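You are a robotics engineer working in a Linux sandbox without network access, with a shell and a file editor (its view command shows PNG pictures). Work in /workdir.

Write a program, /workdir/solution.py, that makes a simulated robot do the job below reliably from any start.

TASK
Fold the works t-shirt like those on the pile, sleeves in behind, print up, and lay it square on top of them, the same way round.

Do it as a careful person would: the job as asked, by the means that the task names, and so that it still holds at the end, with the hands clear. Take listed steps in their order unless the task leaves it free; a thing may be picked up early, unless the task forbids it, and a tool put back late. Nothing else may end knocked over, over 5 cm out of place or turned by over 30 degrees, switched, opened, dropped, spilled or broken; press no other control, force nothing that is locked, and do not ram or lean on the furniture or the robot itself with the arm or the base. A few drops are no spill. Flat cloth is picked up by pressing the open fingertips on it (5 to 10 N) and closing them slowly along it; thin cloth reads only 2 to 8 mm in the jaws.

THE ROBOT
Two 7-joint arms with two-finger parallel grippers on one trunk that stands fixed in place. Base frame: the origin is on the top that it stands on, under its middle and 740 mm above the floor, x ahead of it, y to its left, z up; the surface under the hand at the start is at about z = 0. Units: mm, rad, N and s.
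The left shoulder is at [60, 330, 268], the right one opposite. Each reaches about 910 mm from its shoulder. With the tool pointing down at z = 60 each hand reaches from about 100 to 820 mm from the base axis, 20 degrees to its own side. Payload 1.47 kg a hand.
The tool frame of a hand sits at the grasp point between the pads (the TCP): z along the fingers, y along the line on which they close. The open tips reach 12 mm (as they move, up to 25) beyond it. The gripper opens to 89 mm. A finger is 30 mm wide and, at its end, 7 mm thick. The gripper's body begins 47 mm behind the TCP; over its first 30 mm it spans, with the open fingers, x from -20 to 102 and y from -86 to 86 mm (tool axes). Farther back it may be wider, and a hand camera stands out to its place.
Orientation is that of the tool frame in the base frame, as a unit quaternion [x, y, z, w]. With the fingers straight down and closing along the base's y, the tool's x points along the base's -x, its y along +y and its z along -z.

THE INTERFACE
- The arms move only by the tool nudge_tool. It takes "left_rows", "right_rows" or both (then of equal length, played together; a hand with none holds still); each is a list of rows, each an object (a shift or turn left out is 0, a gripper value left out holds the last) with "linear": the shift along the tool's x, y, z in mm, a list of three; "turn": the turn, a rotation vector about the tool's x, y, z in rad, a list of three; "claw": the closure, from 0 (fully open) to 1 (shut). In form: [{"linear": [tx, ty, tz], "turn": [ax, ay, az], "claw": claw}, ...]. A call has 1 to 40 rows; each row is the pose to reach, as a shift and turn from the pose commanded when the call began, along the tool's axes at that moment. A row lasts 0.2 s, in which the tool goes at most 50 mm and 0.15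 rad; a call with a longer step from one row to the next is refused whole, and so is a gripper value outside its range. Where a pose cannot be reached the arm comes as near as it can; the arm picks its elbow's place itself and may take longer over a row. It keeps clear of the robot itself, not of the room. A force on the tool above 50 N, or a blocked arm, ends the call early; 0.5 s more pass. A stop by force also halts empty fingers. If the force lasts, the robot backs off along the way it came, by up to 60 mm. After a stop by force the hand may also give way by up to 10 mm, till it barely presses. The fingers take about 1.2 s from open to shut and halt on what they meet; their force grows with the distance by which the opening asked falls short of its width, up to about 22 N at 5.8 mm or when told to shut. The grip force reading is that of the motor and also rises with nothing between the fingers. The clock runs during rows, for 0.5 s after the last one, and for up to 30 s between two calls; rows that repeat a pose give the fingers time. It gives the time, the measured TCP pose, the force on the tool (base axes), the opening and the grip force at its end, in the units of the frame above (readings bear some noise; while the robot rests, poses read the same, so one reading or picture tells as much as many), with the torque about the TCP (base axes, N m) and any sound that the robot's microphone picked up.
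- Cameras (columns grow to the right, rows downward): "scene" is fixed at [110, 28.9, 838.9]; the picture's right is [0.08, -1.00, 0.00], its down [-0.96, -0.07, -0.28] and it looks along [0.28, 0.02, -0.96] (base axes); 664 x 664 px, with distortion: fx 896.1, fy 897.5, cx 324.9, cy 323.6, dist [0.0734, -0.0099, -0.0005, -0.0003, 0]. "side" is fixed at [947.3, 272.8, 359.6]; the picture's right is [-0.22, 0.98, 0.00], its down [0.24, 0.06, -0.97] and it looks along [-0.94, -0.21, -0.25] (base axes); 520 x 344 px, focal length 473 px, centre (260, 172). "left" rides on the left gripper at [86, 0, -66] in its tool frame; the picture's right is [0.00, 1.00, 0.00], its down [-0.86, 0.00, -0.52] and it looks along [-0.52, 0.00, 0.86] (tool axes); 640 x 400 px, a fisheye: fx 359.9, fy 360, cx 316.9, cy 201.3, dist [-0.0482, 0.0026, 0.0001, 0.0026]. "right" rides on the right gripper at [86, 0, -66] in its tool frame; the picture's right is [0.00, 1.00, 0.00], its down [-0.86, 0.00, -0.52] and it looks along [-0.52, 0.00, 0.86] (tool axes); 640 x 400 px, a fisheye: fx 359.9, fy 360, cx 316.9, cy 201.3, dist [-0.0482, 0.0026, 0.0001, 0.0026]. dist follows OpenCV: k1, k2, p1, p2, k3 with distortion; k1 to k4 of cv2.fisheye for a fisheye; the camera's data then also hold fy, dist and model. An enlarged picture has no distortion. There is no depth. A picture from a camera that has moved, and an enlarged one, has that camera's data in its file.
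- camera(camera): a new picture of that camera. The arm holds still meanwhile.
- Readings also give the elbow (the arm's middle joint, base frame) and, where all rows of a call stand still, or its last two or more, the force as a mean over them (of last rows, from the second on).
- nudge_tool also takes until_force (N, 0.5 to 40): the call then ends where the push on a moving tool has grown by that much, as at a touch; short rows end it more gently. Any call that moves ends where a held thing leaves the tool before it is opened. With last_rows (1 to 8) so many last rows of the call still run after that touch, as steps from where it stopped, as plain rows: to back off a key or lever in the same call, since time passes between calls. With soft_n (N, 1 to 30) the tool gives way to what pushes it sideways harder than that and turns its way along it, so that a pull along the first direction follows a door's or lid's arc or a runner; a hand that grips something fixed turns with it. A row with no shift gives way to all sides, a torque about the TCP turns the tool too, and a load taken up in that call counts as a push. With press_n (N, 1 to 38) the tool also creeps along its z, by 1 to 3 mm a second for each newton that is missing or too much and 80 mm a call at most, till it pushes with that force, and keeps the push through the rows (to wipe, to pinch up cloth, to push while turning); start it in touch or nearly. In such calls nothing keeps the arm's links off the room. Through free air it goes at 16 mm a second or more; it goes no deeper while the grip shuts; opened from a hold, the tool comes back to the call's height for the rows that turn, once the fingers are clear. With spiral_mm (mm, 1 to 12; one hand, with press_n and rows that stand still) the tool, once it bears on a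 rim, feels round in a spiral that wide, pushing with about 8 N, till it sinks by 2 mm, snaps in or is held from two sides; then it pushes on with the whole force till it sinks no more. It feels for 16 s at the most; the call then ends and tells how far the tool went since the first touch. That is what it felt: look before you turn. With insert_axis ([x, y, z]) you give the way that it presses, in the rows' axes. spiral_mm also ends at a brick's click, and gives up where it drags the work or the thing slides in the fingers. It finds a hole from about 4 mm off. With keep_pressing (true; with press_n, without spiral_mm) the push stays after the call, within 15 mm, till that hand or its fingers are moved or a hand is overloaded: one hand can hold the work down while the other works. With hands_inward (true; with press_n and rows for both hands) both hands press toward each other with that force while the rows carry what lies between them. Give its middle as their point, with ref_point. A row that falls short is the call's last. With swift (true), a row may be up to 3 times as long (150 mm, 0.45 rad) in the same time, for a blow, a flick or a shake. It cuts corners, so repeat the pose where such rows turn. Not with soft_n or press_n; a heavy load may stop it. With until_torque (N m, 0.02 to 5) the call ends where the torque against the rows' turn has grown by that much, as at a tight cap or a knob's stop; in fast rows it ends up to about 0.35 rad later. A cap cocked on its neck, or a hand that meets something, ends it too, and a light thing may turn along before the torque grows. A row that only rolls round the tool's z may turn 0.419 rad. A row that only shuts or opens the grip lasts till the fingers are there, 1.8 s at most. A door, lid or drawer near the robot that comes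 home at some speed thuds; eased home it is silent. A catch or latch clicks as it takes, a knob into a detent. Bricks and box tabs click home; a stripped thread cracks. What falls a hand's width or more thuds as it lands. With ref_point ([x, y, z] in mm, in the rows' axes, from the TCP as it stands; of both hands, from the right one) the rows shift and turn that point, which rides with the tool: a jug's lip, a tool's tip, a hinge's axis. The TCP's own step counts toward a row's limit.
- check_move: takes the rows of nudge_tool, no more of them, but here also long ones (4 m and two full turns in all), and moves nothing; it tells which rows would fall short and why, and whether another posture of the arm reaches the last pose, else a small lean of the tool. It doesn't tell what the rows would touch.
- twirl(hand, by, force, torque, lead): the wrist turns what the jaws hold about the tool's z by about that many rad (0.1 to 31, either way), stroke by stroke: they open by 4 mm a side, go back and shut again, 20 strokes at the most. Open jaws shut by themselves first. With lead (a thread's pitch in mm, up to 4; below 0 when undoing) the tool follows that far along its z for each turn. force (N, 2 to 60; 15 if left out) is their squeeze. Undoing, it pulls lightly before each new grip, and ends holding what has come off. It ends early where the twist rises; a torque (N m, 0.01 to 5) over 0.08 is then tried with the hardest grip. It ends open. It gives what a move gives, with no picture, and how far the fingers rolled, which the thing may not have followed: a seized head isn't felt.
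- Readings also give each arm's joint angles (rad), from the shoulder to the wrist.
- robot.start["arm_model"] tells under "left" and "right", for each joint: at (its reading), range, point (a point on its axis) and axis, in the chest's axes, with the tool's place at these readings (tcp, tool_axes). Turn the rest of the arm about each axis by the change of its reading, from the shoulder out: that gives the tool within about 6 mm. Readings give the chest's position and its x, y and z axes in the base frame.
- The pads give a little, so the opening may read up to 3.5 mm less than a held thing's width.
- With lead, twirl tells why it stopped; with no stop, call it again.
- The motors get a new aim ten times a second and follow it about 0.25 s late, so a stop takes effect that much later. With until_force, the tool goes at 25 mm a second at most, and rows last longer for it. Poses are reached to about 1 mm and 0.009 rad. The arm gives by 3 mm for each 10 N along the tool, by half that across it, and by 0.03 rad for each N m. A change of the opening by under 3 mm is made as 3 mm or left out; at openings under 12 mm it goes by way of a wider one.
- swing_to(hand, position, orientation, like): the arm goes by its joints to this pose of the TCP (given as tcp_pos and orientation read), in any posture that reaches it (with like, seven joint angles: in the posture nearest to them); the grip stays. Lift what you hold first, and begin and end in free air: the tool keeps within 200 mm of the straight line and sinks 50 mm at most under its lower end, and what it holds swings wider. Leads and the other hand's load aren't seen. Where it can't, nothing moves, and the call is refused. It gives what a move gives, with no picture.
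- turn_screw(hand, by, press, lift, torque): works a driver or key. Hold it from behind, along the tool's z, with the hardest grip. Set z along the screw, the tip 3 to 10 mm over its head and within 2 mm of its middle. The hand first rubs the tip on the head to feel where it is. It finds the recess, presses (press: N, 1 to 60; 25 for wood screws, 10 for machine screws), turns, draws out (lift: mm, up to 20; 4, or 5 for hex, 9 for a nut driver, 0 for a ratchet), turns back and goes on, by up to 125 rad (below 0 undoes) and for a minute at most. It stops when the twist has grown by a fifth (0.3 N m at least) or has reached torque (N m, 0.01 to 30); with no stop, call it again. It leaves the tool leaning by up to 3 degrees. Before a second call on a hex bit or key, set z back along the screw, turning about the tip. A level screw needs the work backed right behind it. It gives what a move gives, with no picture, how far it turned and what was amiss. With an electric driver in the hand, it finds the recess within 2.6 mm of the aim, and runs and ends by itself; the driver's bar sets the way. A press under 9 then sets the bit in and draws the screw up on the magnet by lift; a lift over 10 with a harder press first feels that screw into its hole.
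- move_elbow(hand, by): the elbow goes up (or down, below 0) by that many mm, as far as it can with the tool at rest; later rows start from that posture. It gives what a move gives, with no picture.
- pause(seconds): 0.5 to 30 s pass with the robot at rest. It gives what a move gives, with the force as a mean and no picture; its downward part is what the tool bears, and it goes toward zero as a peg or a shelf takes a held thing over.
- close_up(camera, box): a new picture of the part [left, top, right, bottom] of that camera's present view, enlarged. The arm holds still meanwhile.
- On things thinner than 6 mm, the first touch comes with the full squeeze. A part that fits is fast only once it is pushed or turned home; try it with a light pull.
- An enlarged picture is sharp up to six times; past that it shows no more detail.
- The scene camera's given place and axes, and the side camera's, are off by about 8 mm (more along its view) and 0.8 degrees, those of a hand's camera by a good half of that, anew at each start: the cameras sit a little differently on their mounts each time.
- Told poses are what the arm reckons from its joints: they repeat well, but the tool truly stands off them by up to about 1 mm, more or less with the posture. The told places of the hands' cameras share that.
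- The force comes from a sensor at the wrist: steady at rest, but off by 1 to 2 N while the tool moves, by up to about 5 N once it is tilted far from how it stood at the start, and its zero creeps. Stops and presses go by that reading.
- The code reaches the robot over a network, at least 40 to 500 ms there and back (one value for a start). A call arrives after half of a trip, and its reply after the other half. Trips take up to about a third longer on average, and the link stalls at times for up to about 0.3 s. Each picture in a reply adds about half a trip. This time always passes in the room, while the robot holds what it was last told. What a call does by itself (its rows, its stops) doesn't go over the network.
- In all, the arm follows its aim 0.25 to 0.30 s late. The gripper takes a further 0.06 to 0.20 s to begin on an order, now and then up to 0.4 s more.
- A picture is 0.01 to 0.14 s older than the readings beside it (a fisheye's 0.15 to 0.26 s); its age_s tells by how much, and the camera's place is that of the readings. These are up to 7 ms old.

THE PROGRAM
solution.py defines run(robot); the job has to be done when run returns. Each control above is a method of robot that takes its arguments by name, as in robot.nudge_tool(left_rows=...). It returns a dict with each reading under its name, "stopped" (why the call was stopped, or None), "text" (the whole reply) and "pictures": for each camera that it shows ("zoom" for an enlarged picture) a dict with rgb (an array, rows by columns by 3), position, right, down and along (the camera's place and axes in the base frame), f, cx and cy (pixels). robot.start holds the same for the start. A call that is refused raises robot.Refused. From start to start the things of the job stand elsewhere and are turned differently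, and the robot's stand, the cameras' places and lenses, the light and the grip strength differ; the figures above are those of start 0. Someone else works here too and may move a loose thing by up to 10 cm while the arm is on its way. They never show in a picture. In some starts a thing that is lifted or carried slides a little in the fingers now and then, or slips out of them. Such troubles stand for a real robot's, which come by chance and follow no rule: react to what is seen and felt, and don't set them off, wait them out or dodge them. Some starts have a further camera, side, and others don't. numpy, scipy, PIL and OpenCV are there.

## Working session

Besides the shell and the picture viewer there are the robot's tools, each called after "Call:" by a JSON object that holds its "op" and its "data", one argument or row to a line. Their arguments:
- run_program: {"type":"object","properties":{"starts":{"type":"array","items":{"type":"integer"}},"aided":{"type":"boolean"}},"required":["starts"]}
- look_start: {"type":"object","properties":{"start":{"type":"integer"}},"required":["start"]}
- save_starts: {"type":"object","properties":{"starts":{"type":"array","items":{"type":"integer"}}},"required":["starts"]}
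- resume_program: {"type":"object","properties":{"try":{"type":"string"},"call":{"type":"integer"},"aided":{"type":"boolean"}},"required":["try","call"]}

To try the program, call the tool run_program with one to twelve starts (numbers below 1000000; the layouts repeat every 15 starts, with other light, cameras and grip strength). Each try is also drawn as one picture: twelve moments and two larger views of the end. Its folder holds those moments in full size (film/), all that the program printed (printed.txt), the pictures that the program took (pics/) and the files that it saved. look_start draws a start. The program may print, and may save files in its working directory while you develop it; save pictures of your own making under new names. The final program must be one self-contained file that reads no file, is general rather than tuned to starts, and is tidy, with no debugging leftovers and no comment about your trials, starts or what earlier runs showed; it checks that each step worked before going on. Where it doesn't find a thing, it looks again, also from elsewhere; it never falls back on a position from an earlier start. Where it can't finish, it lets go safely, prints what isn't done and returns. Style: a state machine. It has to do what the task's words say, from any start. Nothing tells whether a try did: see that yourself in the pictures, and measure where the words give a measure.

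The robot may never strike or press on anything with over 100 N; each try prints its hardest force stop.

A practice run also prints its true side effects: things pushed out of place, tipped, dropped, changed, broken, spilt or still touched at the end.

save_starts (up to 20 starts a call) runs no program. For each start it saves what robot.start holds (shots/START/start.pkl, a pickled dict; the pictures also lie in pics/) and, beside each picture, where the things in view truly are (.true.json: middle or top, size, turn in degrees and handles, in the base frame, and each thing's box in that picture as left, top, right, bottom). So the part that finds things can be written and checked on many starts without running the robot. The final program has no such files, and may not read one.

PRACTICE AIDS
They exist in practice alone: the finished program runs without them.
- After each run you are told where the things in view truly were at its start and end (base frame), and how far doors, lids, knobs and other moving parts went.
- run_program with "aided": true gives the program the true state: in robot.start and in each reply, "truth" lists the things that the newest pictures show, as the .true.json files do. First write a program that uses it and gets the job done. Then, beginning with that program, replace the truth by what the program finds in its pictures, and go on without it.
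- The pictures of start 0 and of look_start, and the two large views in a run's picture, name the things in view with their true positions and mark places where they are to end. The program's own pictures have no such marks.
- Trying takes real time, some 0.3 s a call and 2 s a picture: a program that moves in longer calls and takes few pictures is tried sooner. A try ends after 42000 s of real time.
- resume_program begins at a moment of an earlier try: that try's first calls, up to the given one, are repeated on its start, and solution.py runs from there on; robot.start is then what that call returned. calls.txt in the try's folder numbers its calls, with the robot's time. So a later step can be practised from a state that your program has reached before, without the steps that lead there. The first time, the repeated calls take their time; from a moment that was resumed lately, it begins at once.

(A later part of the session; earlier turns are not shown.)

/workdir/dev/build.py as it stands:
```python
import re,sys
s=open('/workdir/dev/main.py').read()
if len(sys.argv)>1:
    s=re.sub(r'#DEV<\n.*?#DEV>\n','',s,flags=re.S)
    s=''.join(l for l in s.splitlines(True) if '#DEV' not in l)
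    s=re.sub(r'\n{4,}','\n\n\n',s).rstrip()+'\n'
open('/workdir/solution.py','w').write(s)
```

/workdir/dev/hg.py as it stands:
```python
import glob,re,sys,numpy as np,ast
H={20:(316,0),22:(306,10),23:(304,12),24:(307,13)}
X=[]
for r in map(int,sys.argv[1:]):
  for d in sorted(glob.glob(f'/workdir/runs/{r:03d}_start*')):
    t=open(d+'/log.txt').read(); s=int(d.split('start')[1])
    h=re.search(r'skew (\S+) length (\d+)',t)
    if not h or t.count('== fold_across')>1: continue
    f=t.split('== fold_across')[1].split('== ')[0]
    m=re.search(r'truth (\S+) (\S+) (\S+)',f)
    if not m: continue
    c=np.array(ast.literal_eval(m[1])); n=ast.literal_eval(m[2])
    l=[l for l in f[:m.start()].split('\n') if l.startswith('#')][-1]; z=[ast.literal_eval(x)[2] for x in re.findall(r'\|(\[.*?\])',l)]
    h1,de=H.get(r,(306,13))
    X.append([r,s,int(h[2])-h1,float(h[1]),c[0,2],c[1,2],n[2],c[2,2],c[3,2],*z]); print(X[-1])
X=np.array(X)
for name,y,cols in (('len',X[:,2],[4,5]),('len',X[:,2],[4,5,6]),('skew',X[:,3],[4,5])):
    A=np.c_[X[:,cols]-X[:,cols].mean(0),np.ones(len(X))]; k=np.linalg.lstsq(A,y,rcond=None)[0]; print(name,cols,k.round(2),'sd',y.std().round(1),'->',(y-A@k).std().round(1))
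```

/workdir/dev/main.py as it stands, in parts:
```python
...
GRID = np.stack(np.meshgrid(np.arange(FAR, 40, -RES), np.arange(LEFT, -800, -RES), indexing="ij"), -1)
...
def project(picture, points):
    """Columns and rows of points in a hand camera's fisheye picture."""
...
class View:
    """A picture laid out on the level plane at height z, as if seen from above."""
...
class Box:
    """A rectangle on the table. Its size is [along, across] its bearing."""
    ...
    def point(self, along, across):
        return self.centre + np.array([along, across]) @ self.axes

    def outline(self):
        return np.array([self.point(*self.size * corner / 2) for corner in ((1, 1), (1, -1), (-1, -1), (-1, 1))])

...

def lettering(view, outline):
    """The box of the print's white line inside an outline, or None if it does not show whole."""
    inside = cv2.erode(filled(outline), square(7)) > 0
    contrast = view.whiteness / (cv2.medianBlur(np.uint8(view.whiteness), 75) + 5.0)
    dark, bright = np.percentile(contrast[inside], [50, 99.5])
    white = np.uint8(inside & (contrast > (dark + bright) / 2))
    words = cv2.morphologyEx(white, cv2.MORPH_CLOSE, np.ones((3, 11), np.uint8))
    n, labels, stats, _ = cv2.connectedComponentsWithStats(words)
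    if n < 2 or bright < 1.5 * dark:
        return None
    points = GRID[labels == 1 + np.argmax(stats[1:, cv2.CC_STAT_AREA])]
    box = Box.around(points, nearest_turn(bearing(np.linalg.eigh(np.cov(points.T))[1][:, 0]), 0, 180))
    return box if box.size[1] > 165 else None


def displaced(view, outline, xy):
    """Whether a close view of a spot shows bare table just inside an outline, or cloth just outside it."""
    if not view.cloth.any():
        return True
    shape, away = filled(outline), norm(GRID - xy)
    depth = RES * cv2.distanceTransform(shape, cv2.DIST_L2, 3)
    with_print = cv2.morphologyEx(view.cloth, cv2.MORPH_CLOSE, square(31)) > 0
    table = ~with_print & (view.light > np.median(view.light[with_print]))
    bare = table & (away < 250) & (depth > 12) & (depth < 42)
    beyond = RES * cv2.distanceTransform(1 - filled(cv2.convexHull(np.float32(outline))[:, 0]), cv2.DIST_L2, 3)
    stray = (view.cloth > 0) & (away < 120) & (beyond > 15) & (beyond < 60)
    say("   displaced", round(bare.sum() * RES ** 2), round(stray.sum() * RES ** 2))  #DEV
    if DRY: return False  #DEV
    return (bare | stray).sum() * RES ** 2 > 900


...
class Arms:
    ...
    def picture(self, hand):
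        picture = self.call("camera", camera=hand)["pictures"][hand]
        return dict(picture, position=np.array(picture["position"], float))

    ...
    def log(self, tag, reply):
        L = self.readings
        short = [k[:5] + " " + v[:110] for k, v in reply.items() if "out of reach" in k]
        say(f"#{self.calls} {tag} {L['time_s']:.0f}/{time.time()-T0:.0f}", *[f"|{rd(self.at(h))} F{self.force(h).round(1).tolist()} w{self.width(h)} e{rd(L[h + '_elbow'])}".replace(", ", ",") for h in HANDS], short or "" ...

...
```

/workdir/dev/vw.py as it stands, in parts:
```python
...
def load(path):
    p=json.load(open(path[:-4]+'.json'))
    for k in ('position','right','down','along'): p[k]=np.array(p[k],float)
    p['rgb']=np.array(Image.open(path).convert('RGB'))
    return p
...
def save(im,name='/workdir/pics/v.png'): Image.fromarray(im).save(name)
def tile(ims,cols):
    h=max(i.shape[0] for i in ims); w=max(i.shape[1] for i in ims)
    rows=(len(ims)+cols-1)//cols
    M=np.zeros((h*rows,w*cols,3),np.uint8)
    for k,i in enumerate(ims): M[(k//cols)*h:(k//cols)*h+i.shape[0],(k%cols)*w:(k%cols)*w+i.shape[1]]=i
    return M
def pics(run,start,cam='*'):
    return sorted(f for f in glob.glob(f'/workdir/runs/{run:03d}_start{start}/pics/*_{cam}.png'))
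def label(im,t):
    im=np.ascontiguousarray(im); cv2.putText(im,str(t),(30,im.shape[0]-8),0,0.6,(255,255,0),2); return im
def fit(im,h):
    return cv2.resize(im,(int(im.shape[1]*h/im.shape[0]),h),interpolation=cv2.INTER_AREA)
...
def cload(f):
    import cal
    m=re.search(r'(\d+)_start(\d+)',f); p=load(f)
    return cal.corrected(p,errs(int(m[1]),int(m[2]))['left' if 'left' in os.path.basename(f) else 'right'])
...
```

Call:
{"op": "run_program", "data": {
  "starts": [114,115,116,117,118,119,120,121,122,123,124,125],
  "aided": true
}}

```text
start 114: the program ran to its end; ended at 74 s after 38 calls; force stops 0; side effects: none; picture: runs/035_start114/film.png
truly, at the start (base frame, mm): blue works t-shirt middle [325.0, -90.0, 12.0], its own corners (two of the hem, then the upper outer ends) [[606.0, -318.0, 10.0], [570.0, 110.0, 2.0], [192.0, 228.0, 7.0], [186.0, -301.0, 40.0]], the middle of its top edge [178.0, -70.0, 2.0], 56% lying open; folded works t-shirt middle [342.0, 466.0, 29.0], turned 92.0 degrees
truly, at the end (base frame, mm): blue works t-shirt middle [400.0, -304.0, 10.0], its own corners (two of the hem, then the upper outer ends) [[362.0, -487.0, 2.0], [291.0, -104.0, 2.0], [353.0, -32.0, 3.0], [398.0, -538.0, 1.0]], the middle of its top edge [249.0, -312.0, 3.0], 46% lying open; folded works t-shirt middle [342.0, 466.0, 29.0], turned 92.0 degrees; folded works t-shirt middle [324.0, 471.0, 9.0], turned 89.0 degrees

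start 115: the program ran to its end; ended at 56 s after 36 calls; force stops 0; side effects: none; picture: runs/035_start115/film.png
truly, at the start (base frame, mm): blue works t-shirt middle [342.0, -59.0, 12.0], its own corners (two of the hem, then the upper outer ends) [[631.0, -277.0, 10.0], [581.0, 150.0, 2.0], [199.0, 254.0, 8.0], [211.0, -277.0, 41.0]], the middle of its top edge [196.0, -43.0, 2.0], 57% lying open
truly, at the end (base frame, mm): blue works t-shirt middle [414.0, -296.0, 10.0], its own corners (two of the hem, then the upper outer ends) [[374.0, -492.0, 2.0], [326.0, -71.0, 7.0], [379.0, -75.0, 1.0], [394.0, -525.0, 3.0]], the middle of its top edge [249.0, -309.0, 2.0], 47% lying open; folded works t-shirt middle [358.0, 479.0, 29.0], turned 79.0 degrees; folded works t-shirt middle [344.0, 488.0, 9.0], turned 76.0 degrees

start 116: the program ran to its end; ended at 72 s after 37 calls; force stops 0; side effects: none; picture: runs/035_start116/film.png
truly, at the start (base frame, mm): blue works t-shirt middle [326.0, 44.0, 12.0], its own corners (two of the hem, then the upper outer ends) [[616.0, -172.0, 10.0], [562.0, 254.0, 2.0], [179.0, 355.0, 7.0], [196.0, -173.0, 41.0]], the middle of its top edge [178.0, 57.0, 2.0], 56% lying open; folded works t-shirt middle [363.0, 599.0, 29.0], turned 94.0 degrees; folded works t-shirt middle [347.0, 603.0, 9.0], turned 91.0 degrees
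truly, at the end (base frame, mm): blue works t-shirt middle [411.0, -294.0, 6.0], its own corners (two of the hem, then the upper outer ends) [[352.0, -490.0, 2.0], [335.0, -74.0, 2.0], [367.0, -70.0, 11.0], [394.0, -500.0, -50.0]], the middle of its top edge [254.0, -302.0, 2.0], 44% lying open

start 117: the program ran to its end; ended at 70 s after 35 calls; force stops 0; side effects: none; picture: runs/035_start117/film.png
truly, at the start (base frame, mm): blue works t-shirt middle [309.0, -99.0, 12.0], its own corners (two of the hem, then the upper outer ends) [[618.0, -289.0, 10.0], [526.0, 132.0, 2.0], [136.0, 198.0, 7.0], [199.0, -327.0, 40.0]], the middle of its top edge [161.0, -99.0, 2.0], 57% lying open
truly, at the end (base frame, mm): blue works t-shirt middle [412.0, -301.0, 10.0], its own corners (two of the hem, then the upper outer ends) [[339.0, -516.0, 2.0], [293.0, -80.0, 10.0], [362.0, -78.0, 9.0], [387.0, -541.0, 15.0]], the middle of its top edge [255.0, -316.0, 2.0], 44% lying open; folded works t-shirt middle [355.0, 446.0, 29.0], turned 90.0 degrees; folded works t-shirt middle [337.0, 454.0, 9.0], turned 88.0 degrees

start 118: the program ran to its end; ended at 55 s after 34 calls; force stops 0; side effects: none; picture: runs/035_start118/film.png
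truly, at the start (base frame, mm): blue works t-shirt middle [317.0, 69.0, 12.0], its own corners (two of the hem, then the upper outer ends) [[583.0, -177.0, 10.0], [574.0, 253.0, 2.0], [204.0, 394.0, 7.0], [165.0, -133.0, 40.0]], the middle of its top edge [171.0, 98.0, 2.0], 57% lying open; folded works t-shirt middle [328.0, 576.0, 29.0], turned 85.0 degrees; folded works t-shirt middle [312.0, 591.0, 9.0], turned 82.0 degrees
truly, at the end (base frame, mm): blue works t-shirt middle [413.0, -310.0, 7.0], its own corners (two of the hem, then the upper outer ends) [[342.0, -490.0, -35.0], [311.0, -94.0, 9.0], [373.0, -109.0, 12.0], [390.0, -509.0, 5.0]], the middle of its top edge [254.0, -305.0, 2.0], 44% lying open

start 119: the program ran to its end; ended at 68 s after 37 calls; force stops 0; side effects: none; picture: runs/035_start119/film.png
truly, at the start (base frame, mm): blue works t-shirt middle [332.0, 46.0, 12.0], its own corners (two of the hem, then the upper outer ends) [[632.0, -156.0, 10.0], [558.0, 267.0, 2.0], [171.0, 351.0, 7.0], [212.0, -177.0, 40.0]], the middle of its top edge [183.0, 53.0, 2.0], 56% lying open; folded works t-shirt middle [377.0, 639.0, 29.0], turned 110.0 degrees; folded works t-shirt middle [363.0, 644.0, 9.0], turned 108.0 degrees
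truly, at the end (base frame, mm): blue works t-shirt middle [415.0, -302.0, 6.0], its own corners (two of the hem, then the upper outer ends) [[302.0, -491.0, -43.0], [313.0, -82.0, 10.0], [354.0, -73.0, 1.0], [405.0, -517.0, -27.0]], the middle of its top edge [256.0, -314.0, 2.0], 46% lying open

start 120: the program ran to its end; ended at 62 s after 36 calls; force stops 0; side effects: none; picture: runs/035_start120/film.png
truly, at the start (base frame, mm): blue works t-shirt middle [329.0, 128.0, 12.0], its own corners (two of the hem, then the upper outer ends) [[611.0, -98.0, 10.0], [572.0, 330.0, 2.0], [193.0, 444.0, 7.0], [191.0, -84.0, 40.0]], the middle of its top edge [181.0, 147.0, 2.0], 56% lying open; folded works t-shirt middle [397.0, 670.0, 29.0], turned 82.0 degrees; folded works t-shirt middle [382.0, 682.0, 9.0], turned 80.0 degrees
truly, at the end (base frame, mm): blue works t-shirt middle [414.0, -286.0, 7.0], its own corners (two of the hem, then the upper outer ends) [[295.0, -436.0, -37.0], [309.0, -33.0, 5.0], [367.0, -77.0, 5.0], [403.0, -554.0, 3.0]], the middle of its top edge [258.0, -309.0, 2.0], 47% lying open

start 121: the program ran to its end; ended at 74 s after 37 calls; force stops 0; side effects: none; picture: runs/035_start121/film.png
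truly, at the start (base frame, mm): blue works t-shirt middle [327.0, 36.0, 12.0], its own corners (two of the hem, then the upper outer ends) [[621.0, -176.0, 10.0], [561.0, 250.0, 2.0], [176.0, 345.0, 7.0], [201.0, -183.0, 40.0]], the middle of its top edge [179.0, 47.0, 2.0], 56% lying open; folded works t-shirt middle [350.0, 607.0, 29.0], turned 75.0 degrees; folded works t-shirt middle [338.0, 612.0, 9.0], turned 72.0 degrees
truly, at the end (base frame, mm): blue works t-shirt middle [413.0, -298.0, 3.0], its own corners (two of the hem, then the upper outer ends) [[363.0, -481.0, 7.0], [335.0, -73.0, 7.0], [379.0, -83.0, 1.0], [361.0, -493.0, -80.0]], the middle of its top edge [253.0, -313.0, 2.0], 44% lying open

start 122: the program ran to its end; ended at 67 s after 37 calls; force stops 0; side effects: none; picture: runs/035_start122/film.png
truly, at the start (base frame, mm): blue works t-shirt middle [319.0, 43.0, 12.0], its own corners (two of the hem, then the upper outer ends) [[592.0, -194.0, 10.0], [570.0, 236.0, 2.0], [196.0, 365.0, 7.0], [173.0, -164.0, 40.0]], the middle of its top edge [172.0, 68.0, 2.0], 56% lying open; folded works t-shirt middle [311.0, 610.0, 29.0], turned 99.0 degrees; folded works t-shirt middle [295.0, 606.0, 9.0], turned 96.0 degrees
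truly, at the end (base frame, mm): blue works t-shirt middle [409.0, -311.0, 7.0], its own corners (two of the hem, then the upper outer ends) [[297.0, -484.0, -35.0], [312.0, -119.0, 7.0], [377.0, -96.0, 1.0], [398.0, -512.0, -20.0]], the middle of its top edge [257.0, -313.0, 2.0], 43% lying open

start 123: the program ran to its end; ended at 60 s after 34 calls; force stops 0; side effects: none; picture: runs/035_start123/film.png
truly, at the start (base frame, mm): blue works t-shirt middle [308.0, -146.0, 12.0], its own corners (two of the hem, then the upper outer ends) [[613.0, -341.0, 10.0], [528.0, 81.0, 2.0], [139.0, 154.0, 7.0], [194.0, -372.0, 40.0]], the middle of its top edge [159.0, -143.0, 2.0], 56% lying open
truly, at the end (base frame, mm): blue works t-shirt middle [408.0, -307.0, 11.0], its own corners (two of the hem, then the upper outer ends) [[349.0, -495.0, 2.0], [317.0, -81.0, 9.0], [377.0, -69.0, 1.0], [394.0, -539.0, 14.0]], the middle of its top edge [253.0, -310.0, 2.0], 44% lying open; folded works t-shirt middle [365.0, 402.0, 29.0], turned 98.0 degrees; folded works t-shirt middle [349.0, 399.0, 9.0], turned 95.0 degrees

start 124: the program ran to its end; ended at 58 s after 36 calls; force stops 0; side effects: none; picture: runs/035_start124/film.png
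truly, at the start (base frame, mm): blue works t-shirt middle [333.0, 86.0, 12.0], its own corners (two of the hem, then the upper outer ends) [[620.0, -135.0, 10.0], [573.0, 292.0, 2.0], [192.0, 400.0, 7.0], [199.0, -129.0, 40.0]], the middle of its top edge [185.0, 102.0, 2.0], 57% lying open; folded works t-shirt middle [335.0, 588.0, 29.0], turned 88.0 degrees
truly, at the end (base frame, mm): blue works t-shirt middle [404.0, -303.0, 5.0], its own corners (two of the hem, then the upper outer ends) [[286.0, -500.0, -37.0], [283.0, -84.0, 3.0], [382.0, -56.0, 1.0], [358.0, -506.0, -91.0]], the middle of its top edge [258.0, -314.0, 4.0], 42% lying open

start 125: the program ran to its end; ended at 63 s after 36 calls; force stops 0; side effects: none; picture: runs/035_start125/film.png
truly, at the start (base frame, mm): blue works t-shirt middle [345.0, 77.0, 12.0], its own corners (two of the hem, then the upper outer ends) [[637.0, -137.0, 10.0], [580.0, 289.0, 2.0], [197.0, 388.0, 7.0], [216.0, -137.0, 40.0]], the middle of its top edge [197.0, 90.0, 2.0], 57% lying open
truly, at the end (base frame, mm): blue works t-shirt middle [408.0, -310.0, 9.0], its own corners (two of the hem, then the upper outer ends) [[299.0, -502.0, -20.0], [298.0, -92.0, 2.0], [371.0, -76.0, 1.0], [389.0, -519.0, -21.0]], the middle of its top edge [250.0, -312.0, 2.0], 43% lying open
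```

```bash
cd /workdir; sed -i 's/, half_only=1//' dev/main.py; python3 dev/build.py; dev/py hg.py 35 | sed 's/np.int64//g'; cat > dev/hp.py <<'E'
from vw import *
r=int(sys.argv[1]); ims=[]
for d in sorted(glob.glob(f'/workdir/runs/{r:03d}_start*'))[:int(sys.argv[2])]:
    s=int(d.split('start')[1])
    for h in ('left','right'):
        f=[f for f in pics(r,s,h)[1:] if json.load(open(f[:-4]+'.json'))['position'][2]>620]
        ims.append(label(fit(load(f[0])['rgb'],250),f'{s} {h}'))
save(tile(ims,4))
E
dev/py hp.py 35 6
```

```text
[35, 114, 42, -2.9, (63), (41), 624, (514), (518), 663, 657]
[35, 115, 61, -0.2, (71), (71), 618, (520), (510), 663, 657]
[35, 116, 50, 2.1, (55), (60), 613, (511), (504), 662, 656]
[35, 117, 53, -1.9, (70), (60), 618, (528), (525), 662, 656]
[35, 118, 55, -3.5, (84), (55), 587, (526), (516), 663, 656]
[35, 119, 50, -1.2, (65), (61), 627, (517), (518), 666, 655]
[35, 120, 66, 0.1, (66), (77), 599, (520), (513), 662, 656]
[35, 121, 50, -1.0, (66), (64), 612, (523), (514), 664, 654]
[35, 122, 50, -2.3, (69), (50), 624, (518), (510), 665, 657]
[35, 123, 53, -1.1, (67), (59), 612, (517), (503), 664, 655]
[35, 124, 38, 0.6, (48), (42), 620, (516), (506), 663, 656]
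[35, 125, 54, -1.9, (68), (55), 614, (517), (510), 664, 656]
len [4, 5] [ 0.29  0.55 51.83] sd 7.1 -> 2.3
len [4, 5, 6] [ 0.25  0.54 -0.06 51.83] sd 7.1 -> 2.3
skew [4, 5] [-0.16  0.09 -1.1 ] sd 1.5 -> 0.6
```

View /workdir/pics/v.png

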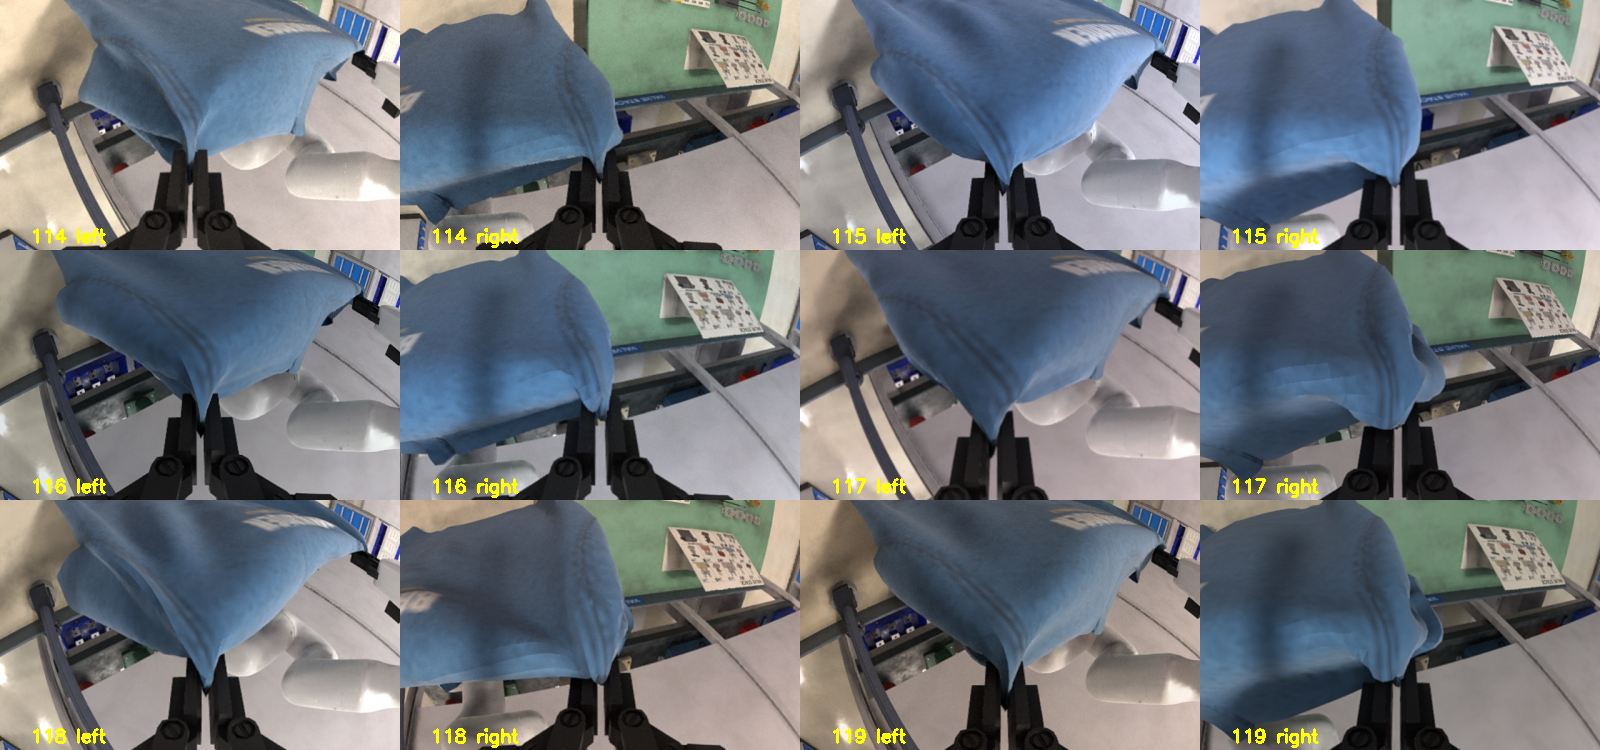

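```bash
cd /workdir; cat > dev/hq.py <<'E'
from vw import *
import os; os.chdir('/tmp')
import main as M
r=int(sys.argv[1]); ims=[]; X=[]
def plane(p,x,Y,Z): return cv2.remap(p['rgb'],*M.project(p,np.dstack([np.full(Y.shape,x),Y,Z])),cv2.INTER_LINEAR)
for d in sorted(glob.glob(f'/workdir/runs/{r:03d}_start*')):
    s=int(d.split('start')[1]); t=open(d+'/log.txt').read(); h=re.search(r'skew (\S+) length (\d+)',t)
    P={k:cload([f for f in pics(r,s,k)[1:] if json.load(open(f[:-4]+'.json'))['position'][2]>620][0]) for k in M.HANDS}
    Z,Y=np.meshgrid(np.arange(660,480,-1.),np.arange(-150,-450,-1.),indexing='ij')
    two=[plane(P[k],262,Y,Z) for k in M.HANDS]
    for im in two: im[100,::4]=(255,0,0)
    ims.append((int(h[2]),label(np.hstack([two[0],two[1][:,190:]]),f'{s} {h[2]} {h[1]}')))
print(P['left']['position'],P['right']['position'])
save(tile([i for _,i in sorted(ims,key=lambda x:x[0])],4))
E
dev/py hq.py 35
```

```text
[358.7487 -42.1638 705.686 ] [ 340.4336 -473.7914  706.1024]
```

View /workdir/pics/v.png

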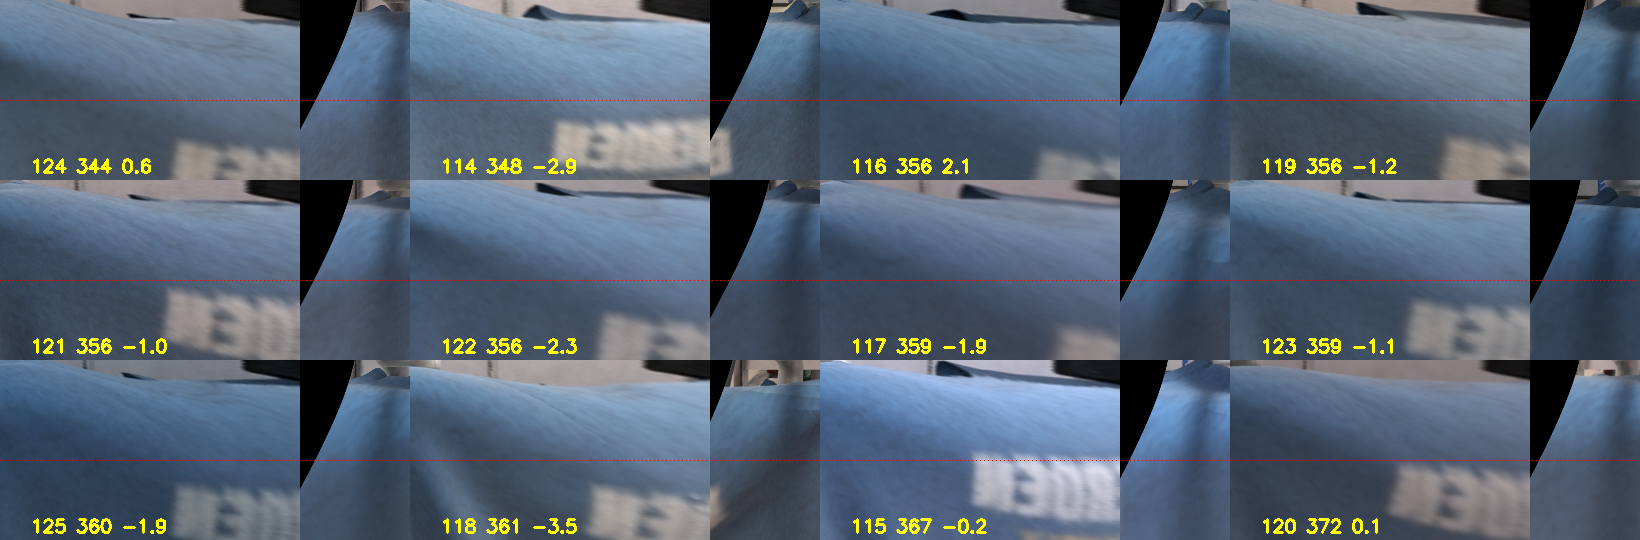

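```bash
cd /workdir; cat > dev/hq.py <<'E'
from vw import *
import os; os.chdir('/tmp')
import main as M
r=int(sys.argv[1]); ims=[]; X=[]
def plane(p,x,Y,Z): return cv2.remap(p['rgb'],*M.project(p,np.dstack([np.full(Y.shape,x),Y,Z])),cv2.INTER_LINEAR)
for d in sorted(glob.glob(f'/workdir/runs/{r:03d}_start*')):
    s=int(d.split('start')[1]); t=open(d+'/log.txt').read(); h=re.search(r'skew (\S+) length (\d+)',t)
    P={k:cload([f for f in pics(r,s,k)[1:] if json.load(open(f[:-4]+'.json'))['position'][2]>620][0]) for k in M.HANDS}
    Z,Y=np.meshgrid(np.arange(620,490,-1.),np.arange(-140,-520,-1.),indexing='ij')
    im=plane(P['left'],295,Y,Z); w=cv2.GaussianBlur(im.astype(np.float32),(0,0),1)[...,[0,2]].min(2)
    c=w/(cv2.medianBlur(np.uint8(w),111)+5); white=cv2.morphologyEx(np.uint8((c>1.35)&(im[...,2]>im[...,0]*.8)),cv2.MORPH_CLOSE,np.ones((3,15),np.uint8))
    n,lab,st,_=cv2.connectedComponentsWithStats(white); m=lab==1+np.argmax(st[1:,4]); y,z=Y[m],Z[m]
    C=P['left']['position']; near=np.array([295,y.max(),z[(y>y.max()-30)&(y<y.max()-8)].mean()]); mid=np.array([295,y.max()-90,z[abs(y-y.max()+80)<20].mean()])
    k=(-210-C[1])/(near[1]-C[1]); a=C+k*(near-C); b=C+k*(mid-C)
    X.append([int(h[2]),float(h[1]),a[0],a[2],b[2],np.ptp(y)*k,near[1],near[2],mid[2]]); print(s,np.round(X[-1],1))
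    im[m&~(cv2.erode(np.uint8(m),np.ones((3,3)))>0)]=(255,0,0)
    ims.append((int(h[2]),label(im,f'{s} {h[2]} {h[1]}')))
X=np.array(X)
for cols in ([3],[4],[2,3],[2,4],[6,7],[6,8]):
    y=X[:,0]; A=np.c_[X[:,cols]-X[:,cols].mean(0),np.ones(len(X))]; k=np.linalg.lstsq(A,y,rcond=None)[0]; print(cols,k.round(2),y.std().round(1),(y-A@k).std().round(1))
save(tile([i for _,i in sorted(ims,key=lambda x:x[0])],4))
E
dev/py hq.py 35
```

```text
114 [ 348.    -2.9  291.4  574.5  576.2  168.8 -200.   581.8  583.3]
115 [ 3.670e+02 -2.000e-01  2.961e+02  5.954e+02  5.918e+02  1.865e+02
 -2.130e+02  5.936e+02  5.899e+02]
116 [ 356.     2.1  302.2  582.   577.4  167.3 -237.   562.9  557.7]
117 [ 359.    -1.9  307.3  588.4  589.   125.2 -256.   557.7  558.6]
118 [ 361.    -3.5  299.1  588.1  581.7  199.3 -223.   578.7  571.8]
119 [ 356.    -1.2  304.1  583.1    nan   29.4 -242.   561.7    nan]
120 [ 3.720e+02  1.000e-01  2.968e+02  5.936e+02  5.876e+02  2.106e+02
 -2.150e+02  5.902e+02  5.840e+02]
121 [ 356.    -1.   296.7  589.   581.6  207.6 -215.   585.7  578. ]
122 [ 356.    -2.3  300.1  583.4  578.4  184.8 -227.   571.6  566.1]
123 [ 359.    -1.1  300.2  586.3  582.   172.2 -226.   575.6  570.9]
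124 [ 344.     0.6  297.5  571.9  568.5  189.  -218.   566.   562.4]
125 [ 360.    -1.9  300.9  585.3  581.6  175.2 -227.   573.1  569.1]
[3] [  1.01 357.83] 7.1 2.5
 ** On entry to DLASCL parameter number  4 had an illegal value
 ** On entry to DLASCL parameter number  4 had an illegal value
 ** On entry to DLASCL parameter number  4 had an illegal value
 ** On entry to DLASCL parameter number  4 had an illegal value
 ** On entry to DLASCL parameter number  5 had an illegal value
 ** On entry to DLASCL parameter number  4 had an illegal value/workdir/dev/hq.py:13: RuntimeWarning: Mean of empty slice.
  C=P['left']['position']; near=np.array([295,y.max(),z[(y>y.max()-30)&(y<y.max()-8)].mean()]); mid=np.array([295,y.max()-90,z[abs(y-y.max()+80)<20].mean()])
numpy/_core/_methods.py:144: RuntimeWarning: invalid value encountered in scalar divide
  ret = ret.dtype.type(ret / rcount)
Traceback (most recent call last):
  File "/workdir/dev/hq.py", line 20, in <module>
    y=X[:,0]; A=np.c_[X[:,cols]-X[:,cols].mean(0),np.ones(len(X))]; k=np.linalg.lstsq(A,y,rcond=None)[0]; print(cols,k.round(2),y.std().round(1),(y-A@k).std().round(1))
                                                                      ~~~~~~~~~~~~~~~^^^^^^^^^^^^^^^^
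numpy.linalg.LinAlgError: SVD did not converge in Linear Least Squares
```

View /workdir/pics/v.png

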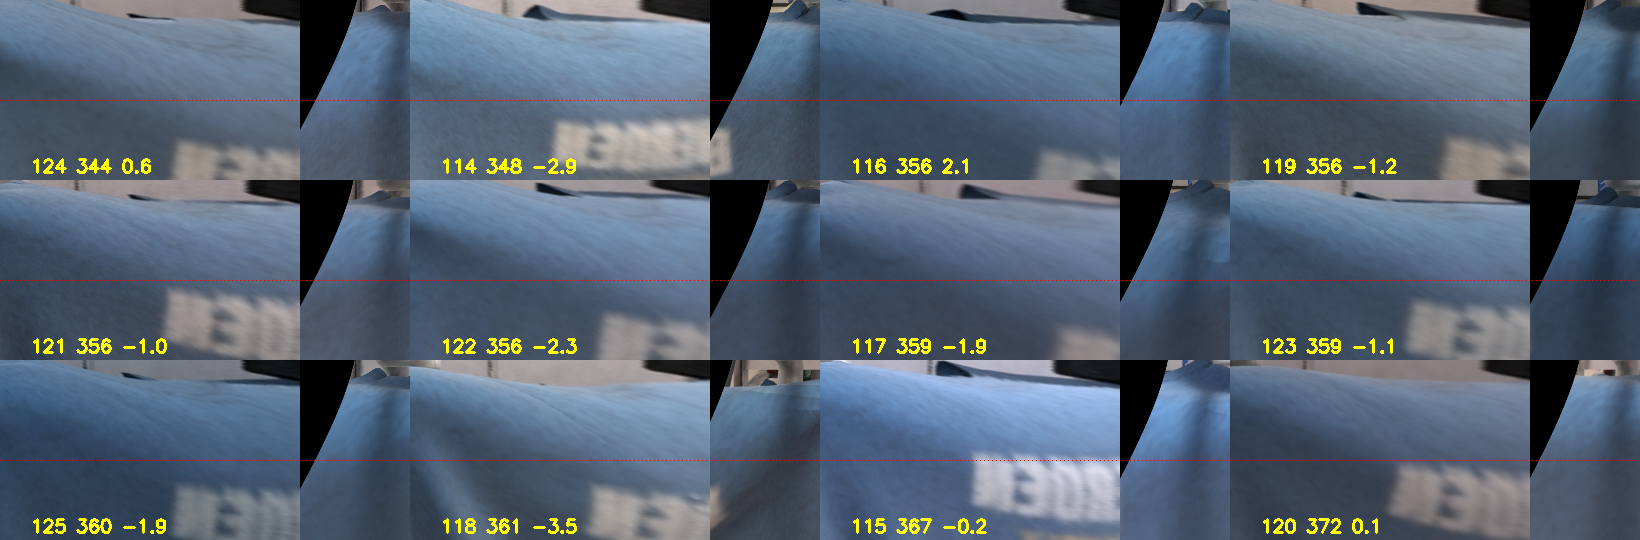

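```bash
cd /workdir; python3 - <<'E'
s=open('dev/main.py').read()
def rep(a,b):
    global s
    assert s.count(a)==1,(s.count(a),a)
    s=s.replace(a,b)
rep('''def lettering(view, outline):
    """The box of the print's white line inside an outline, or None if it does not show whole."""''','''def lettering(view, outline, least=165):
    """The box of the print's white line inside an outline, or None if too little of its length shows."""''')
rep('return box if box.size[1] > 165 else None','return box if box.size[1] > least else None')
rep('''def displaced(view''','''def print_height(picture, expected):
    """On the hanging shirt, the height of the left end of the white line, near an expected point; or None."""
    x, y, z = expected
    upright = dict(picture, **{key: picture[key][::-1] for key in ("position", "right", "down", "along")})
    letters = lettering(View(upright, x), Box((z - 5, y - 35), 0, (100, 190)).outline(), 60)
    if letters is None:
        return None
    end = letters.point(0, letters.size[1] / 2)
    camera = upright["position"][:2]
    return camera[0] + (end[0] - camera[0]) * (y - camera[1]) / (end[1] - camera[1])    # y is surer than x


def displaced(view''')
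open('dev/main.py','w').write(s)
E
cat > dev/hq.py <<'E'
from vw import *
import os; os.chdir('/tmp')
import main as M
r=int(sys.argv[1]); ims=[]; X=[]
for d in sorted(glob.glob(f'/workdir/runs/{r:03d}_start*')):
    s=int(d.split('start')[1]); t=open(d+'/log.txt').read(); h=re.search(r'skew (\S+) length (\d+)',t)
    p=cload([f for f in pics(r,s,'left')[1:] if json.load(open(f[:-4]+'.json'))['position'][2]>620][0])
    z=M.print_height(p,(300,-210,585)); X.append([int(h[2]),z or np.nan])
    up=dict(p,**{k:p[k][::-1] for k in ("position","right","down","along")}); v=M.View(up,300); o=M.Box((580,-245),0,(100,190)).outline(); l=M.lettering(v,o,60)
    im=cv2.remap(p['rgb'],*M.project(up,np.dstack([M.GRID,np.full(M.GRID.shape[:2],300.)])),cv2.INTER_LINEAR)
    for b,c in ((o,(255,255,0)),(l and l.outline(),(255,0,0))):
        if b is not None: cv2.polylines(im,[np.int32(([M.FAR,M.LEFT]-b)[:,::-1]/M.RES)],True,c)
    ims.append(label(cv2.resize(im[20:130,780:990],None,fx=1.8,fy=1.8),f'{s} {h[2]} {z and round(z)}'))
X=np.array(X); print(X[:,0].std(),np.nanmean(X[:,1]-X[:,0]),np.nanstd(X[:,1]-X[:,0]),(X[:,1]-X[:,0]).round())
save(tile(ims,4))
E
dev/py hq.py 35
```

```text
7.092640943651071 226.4574404455609 2.952928441964076 [223. 227. 225. 228. 229. 225. 222. 234. 227. 225. 228. 225.]
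```

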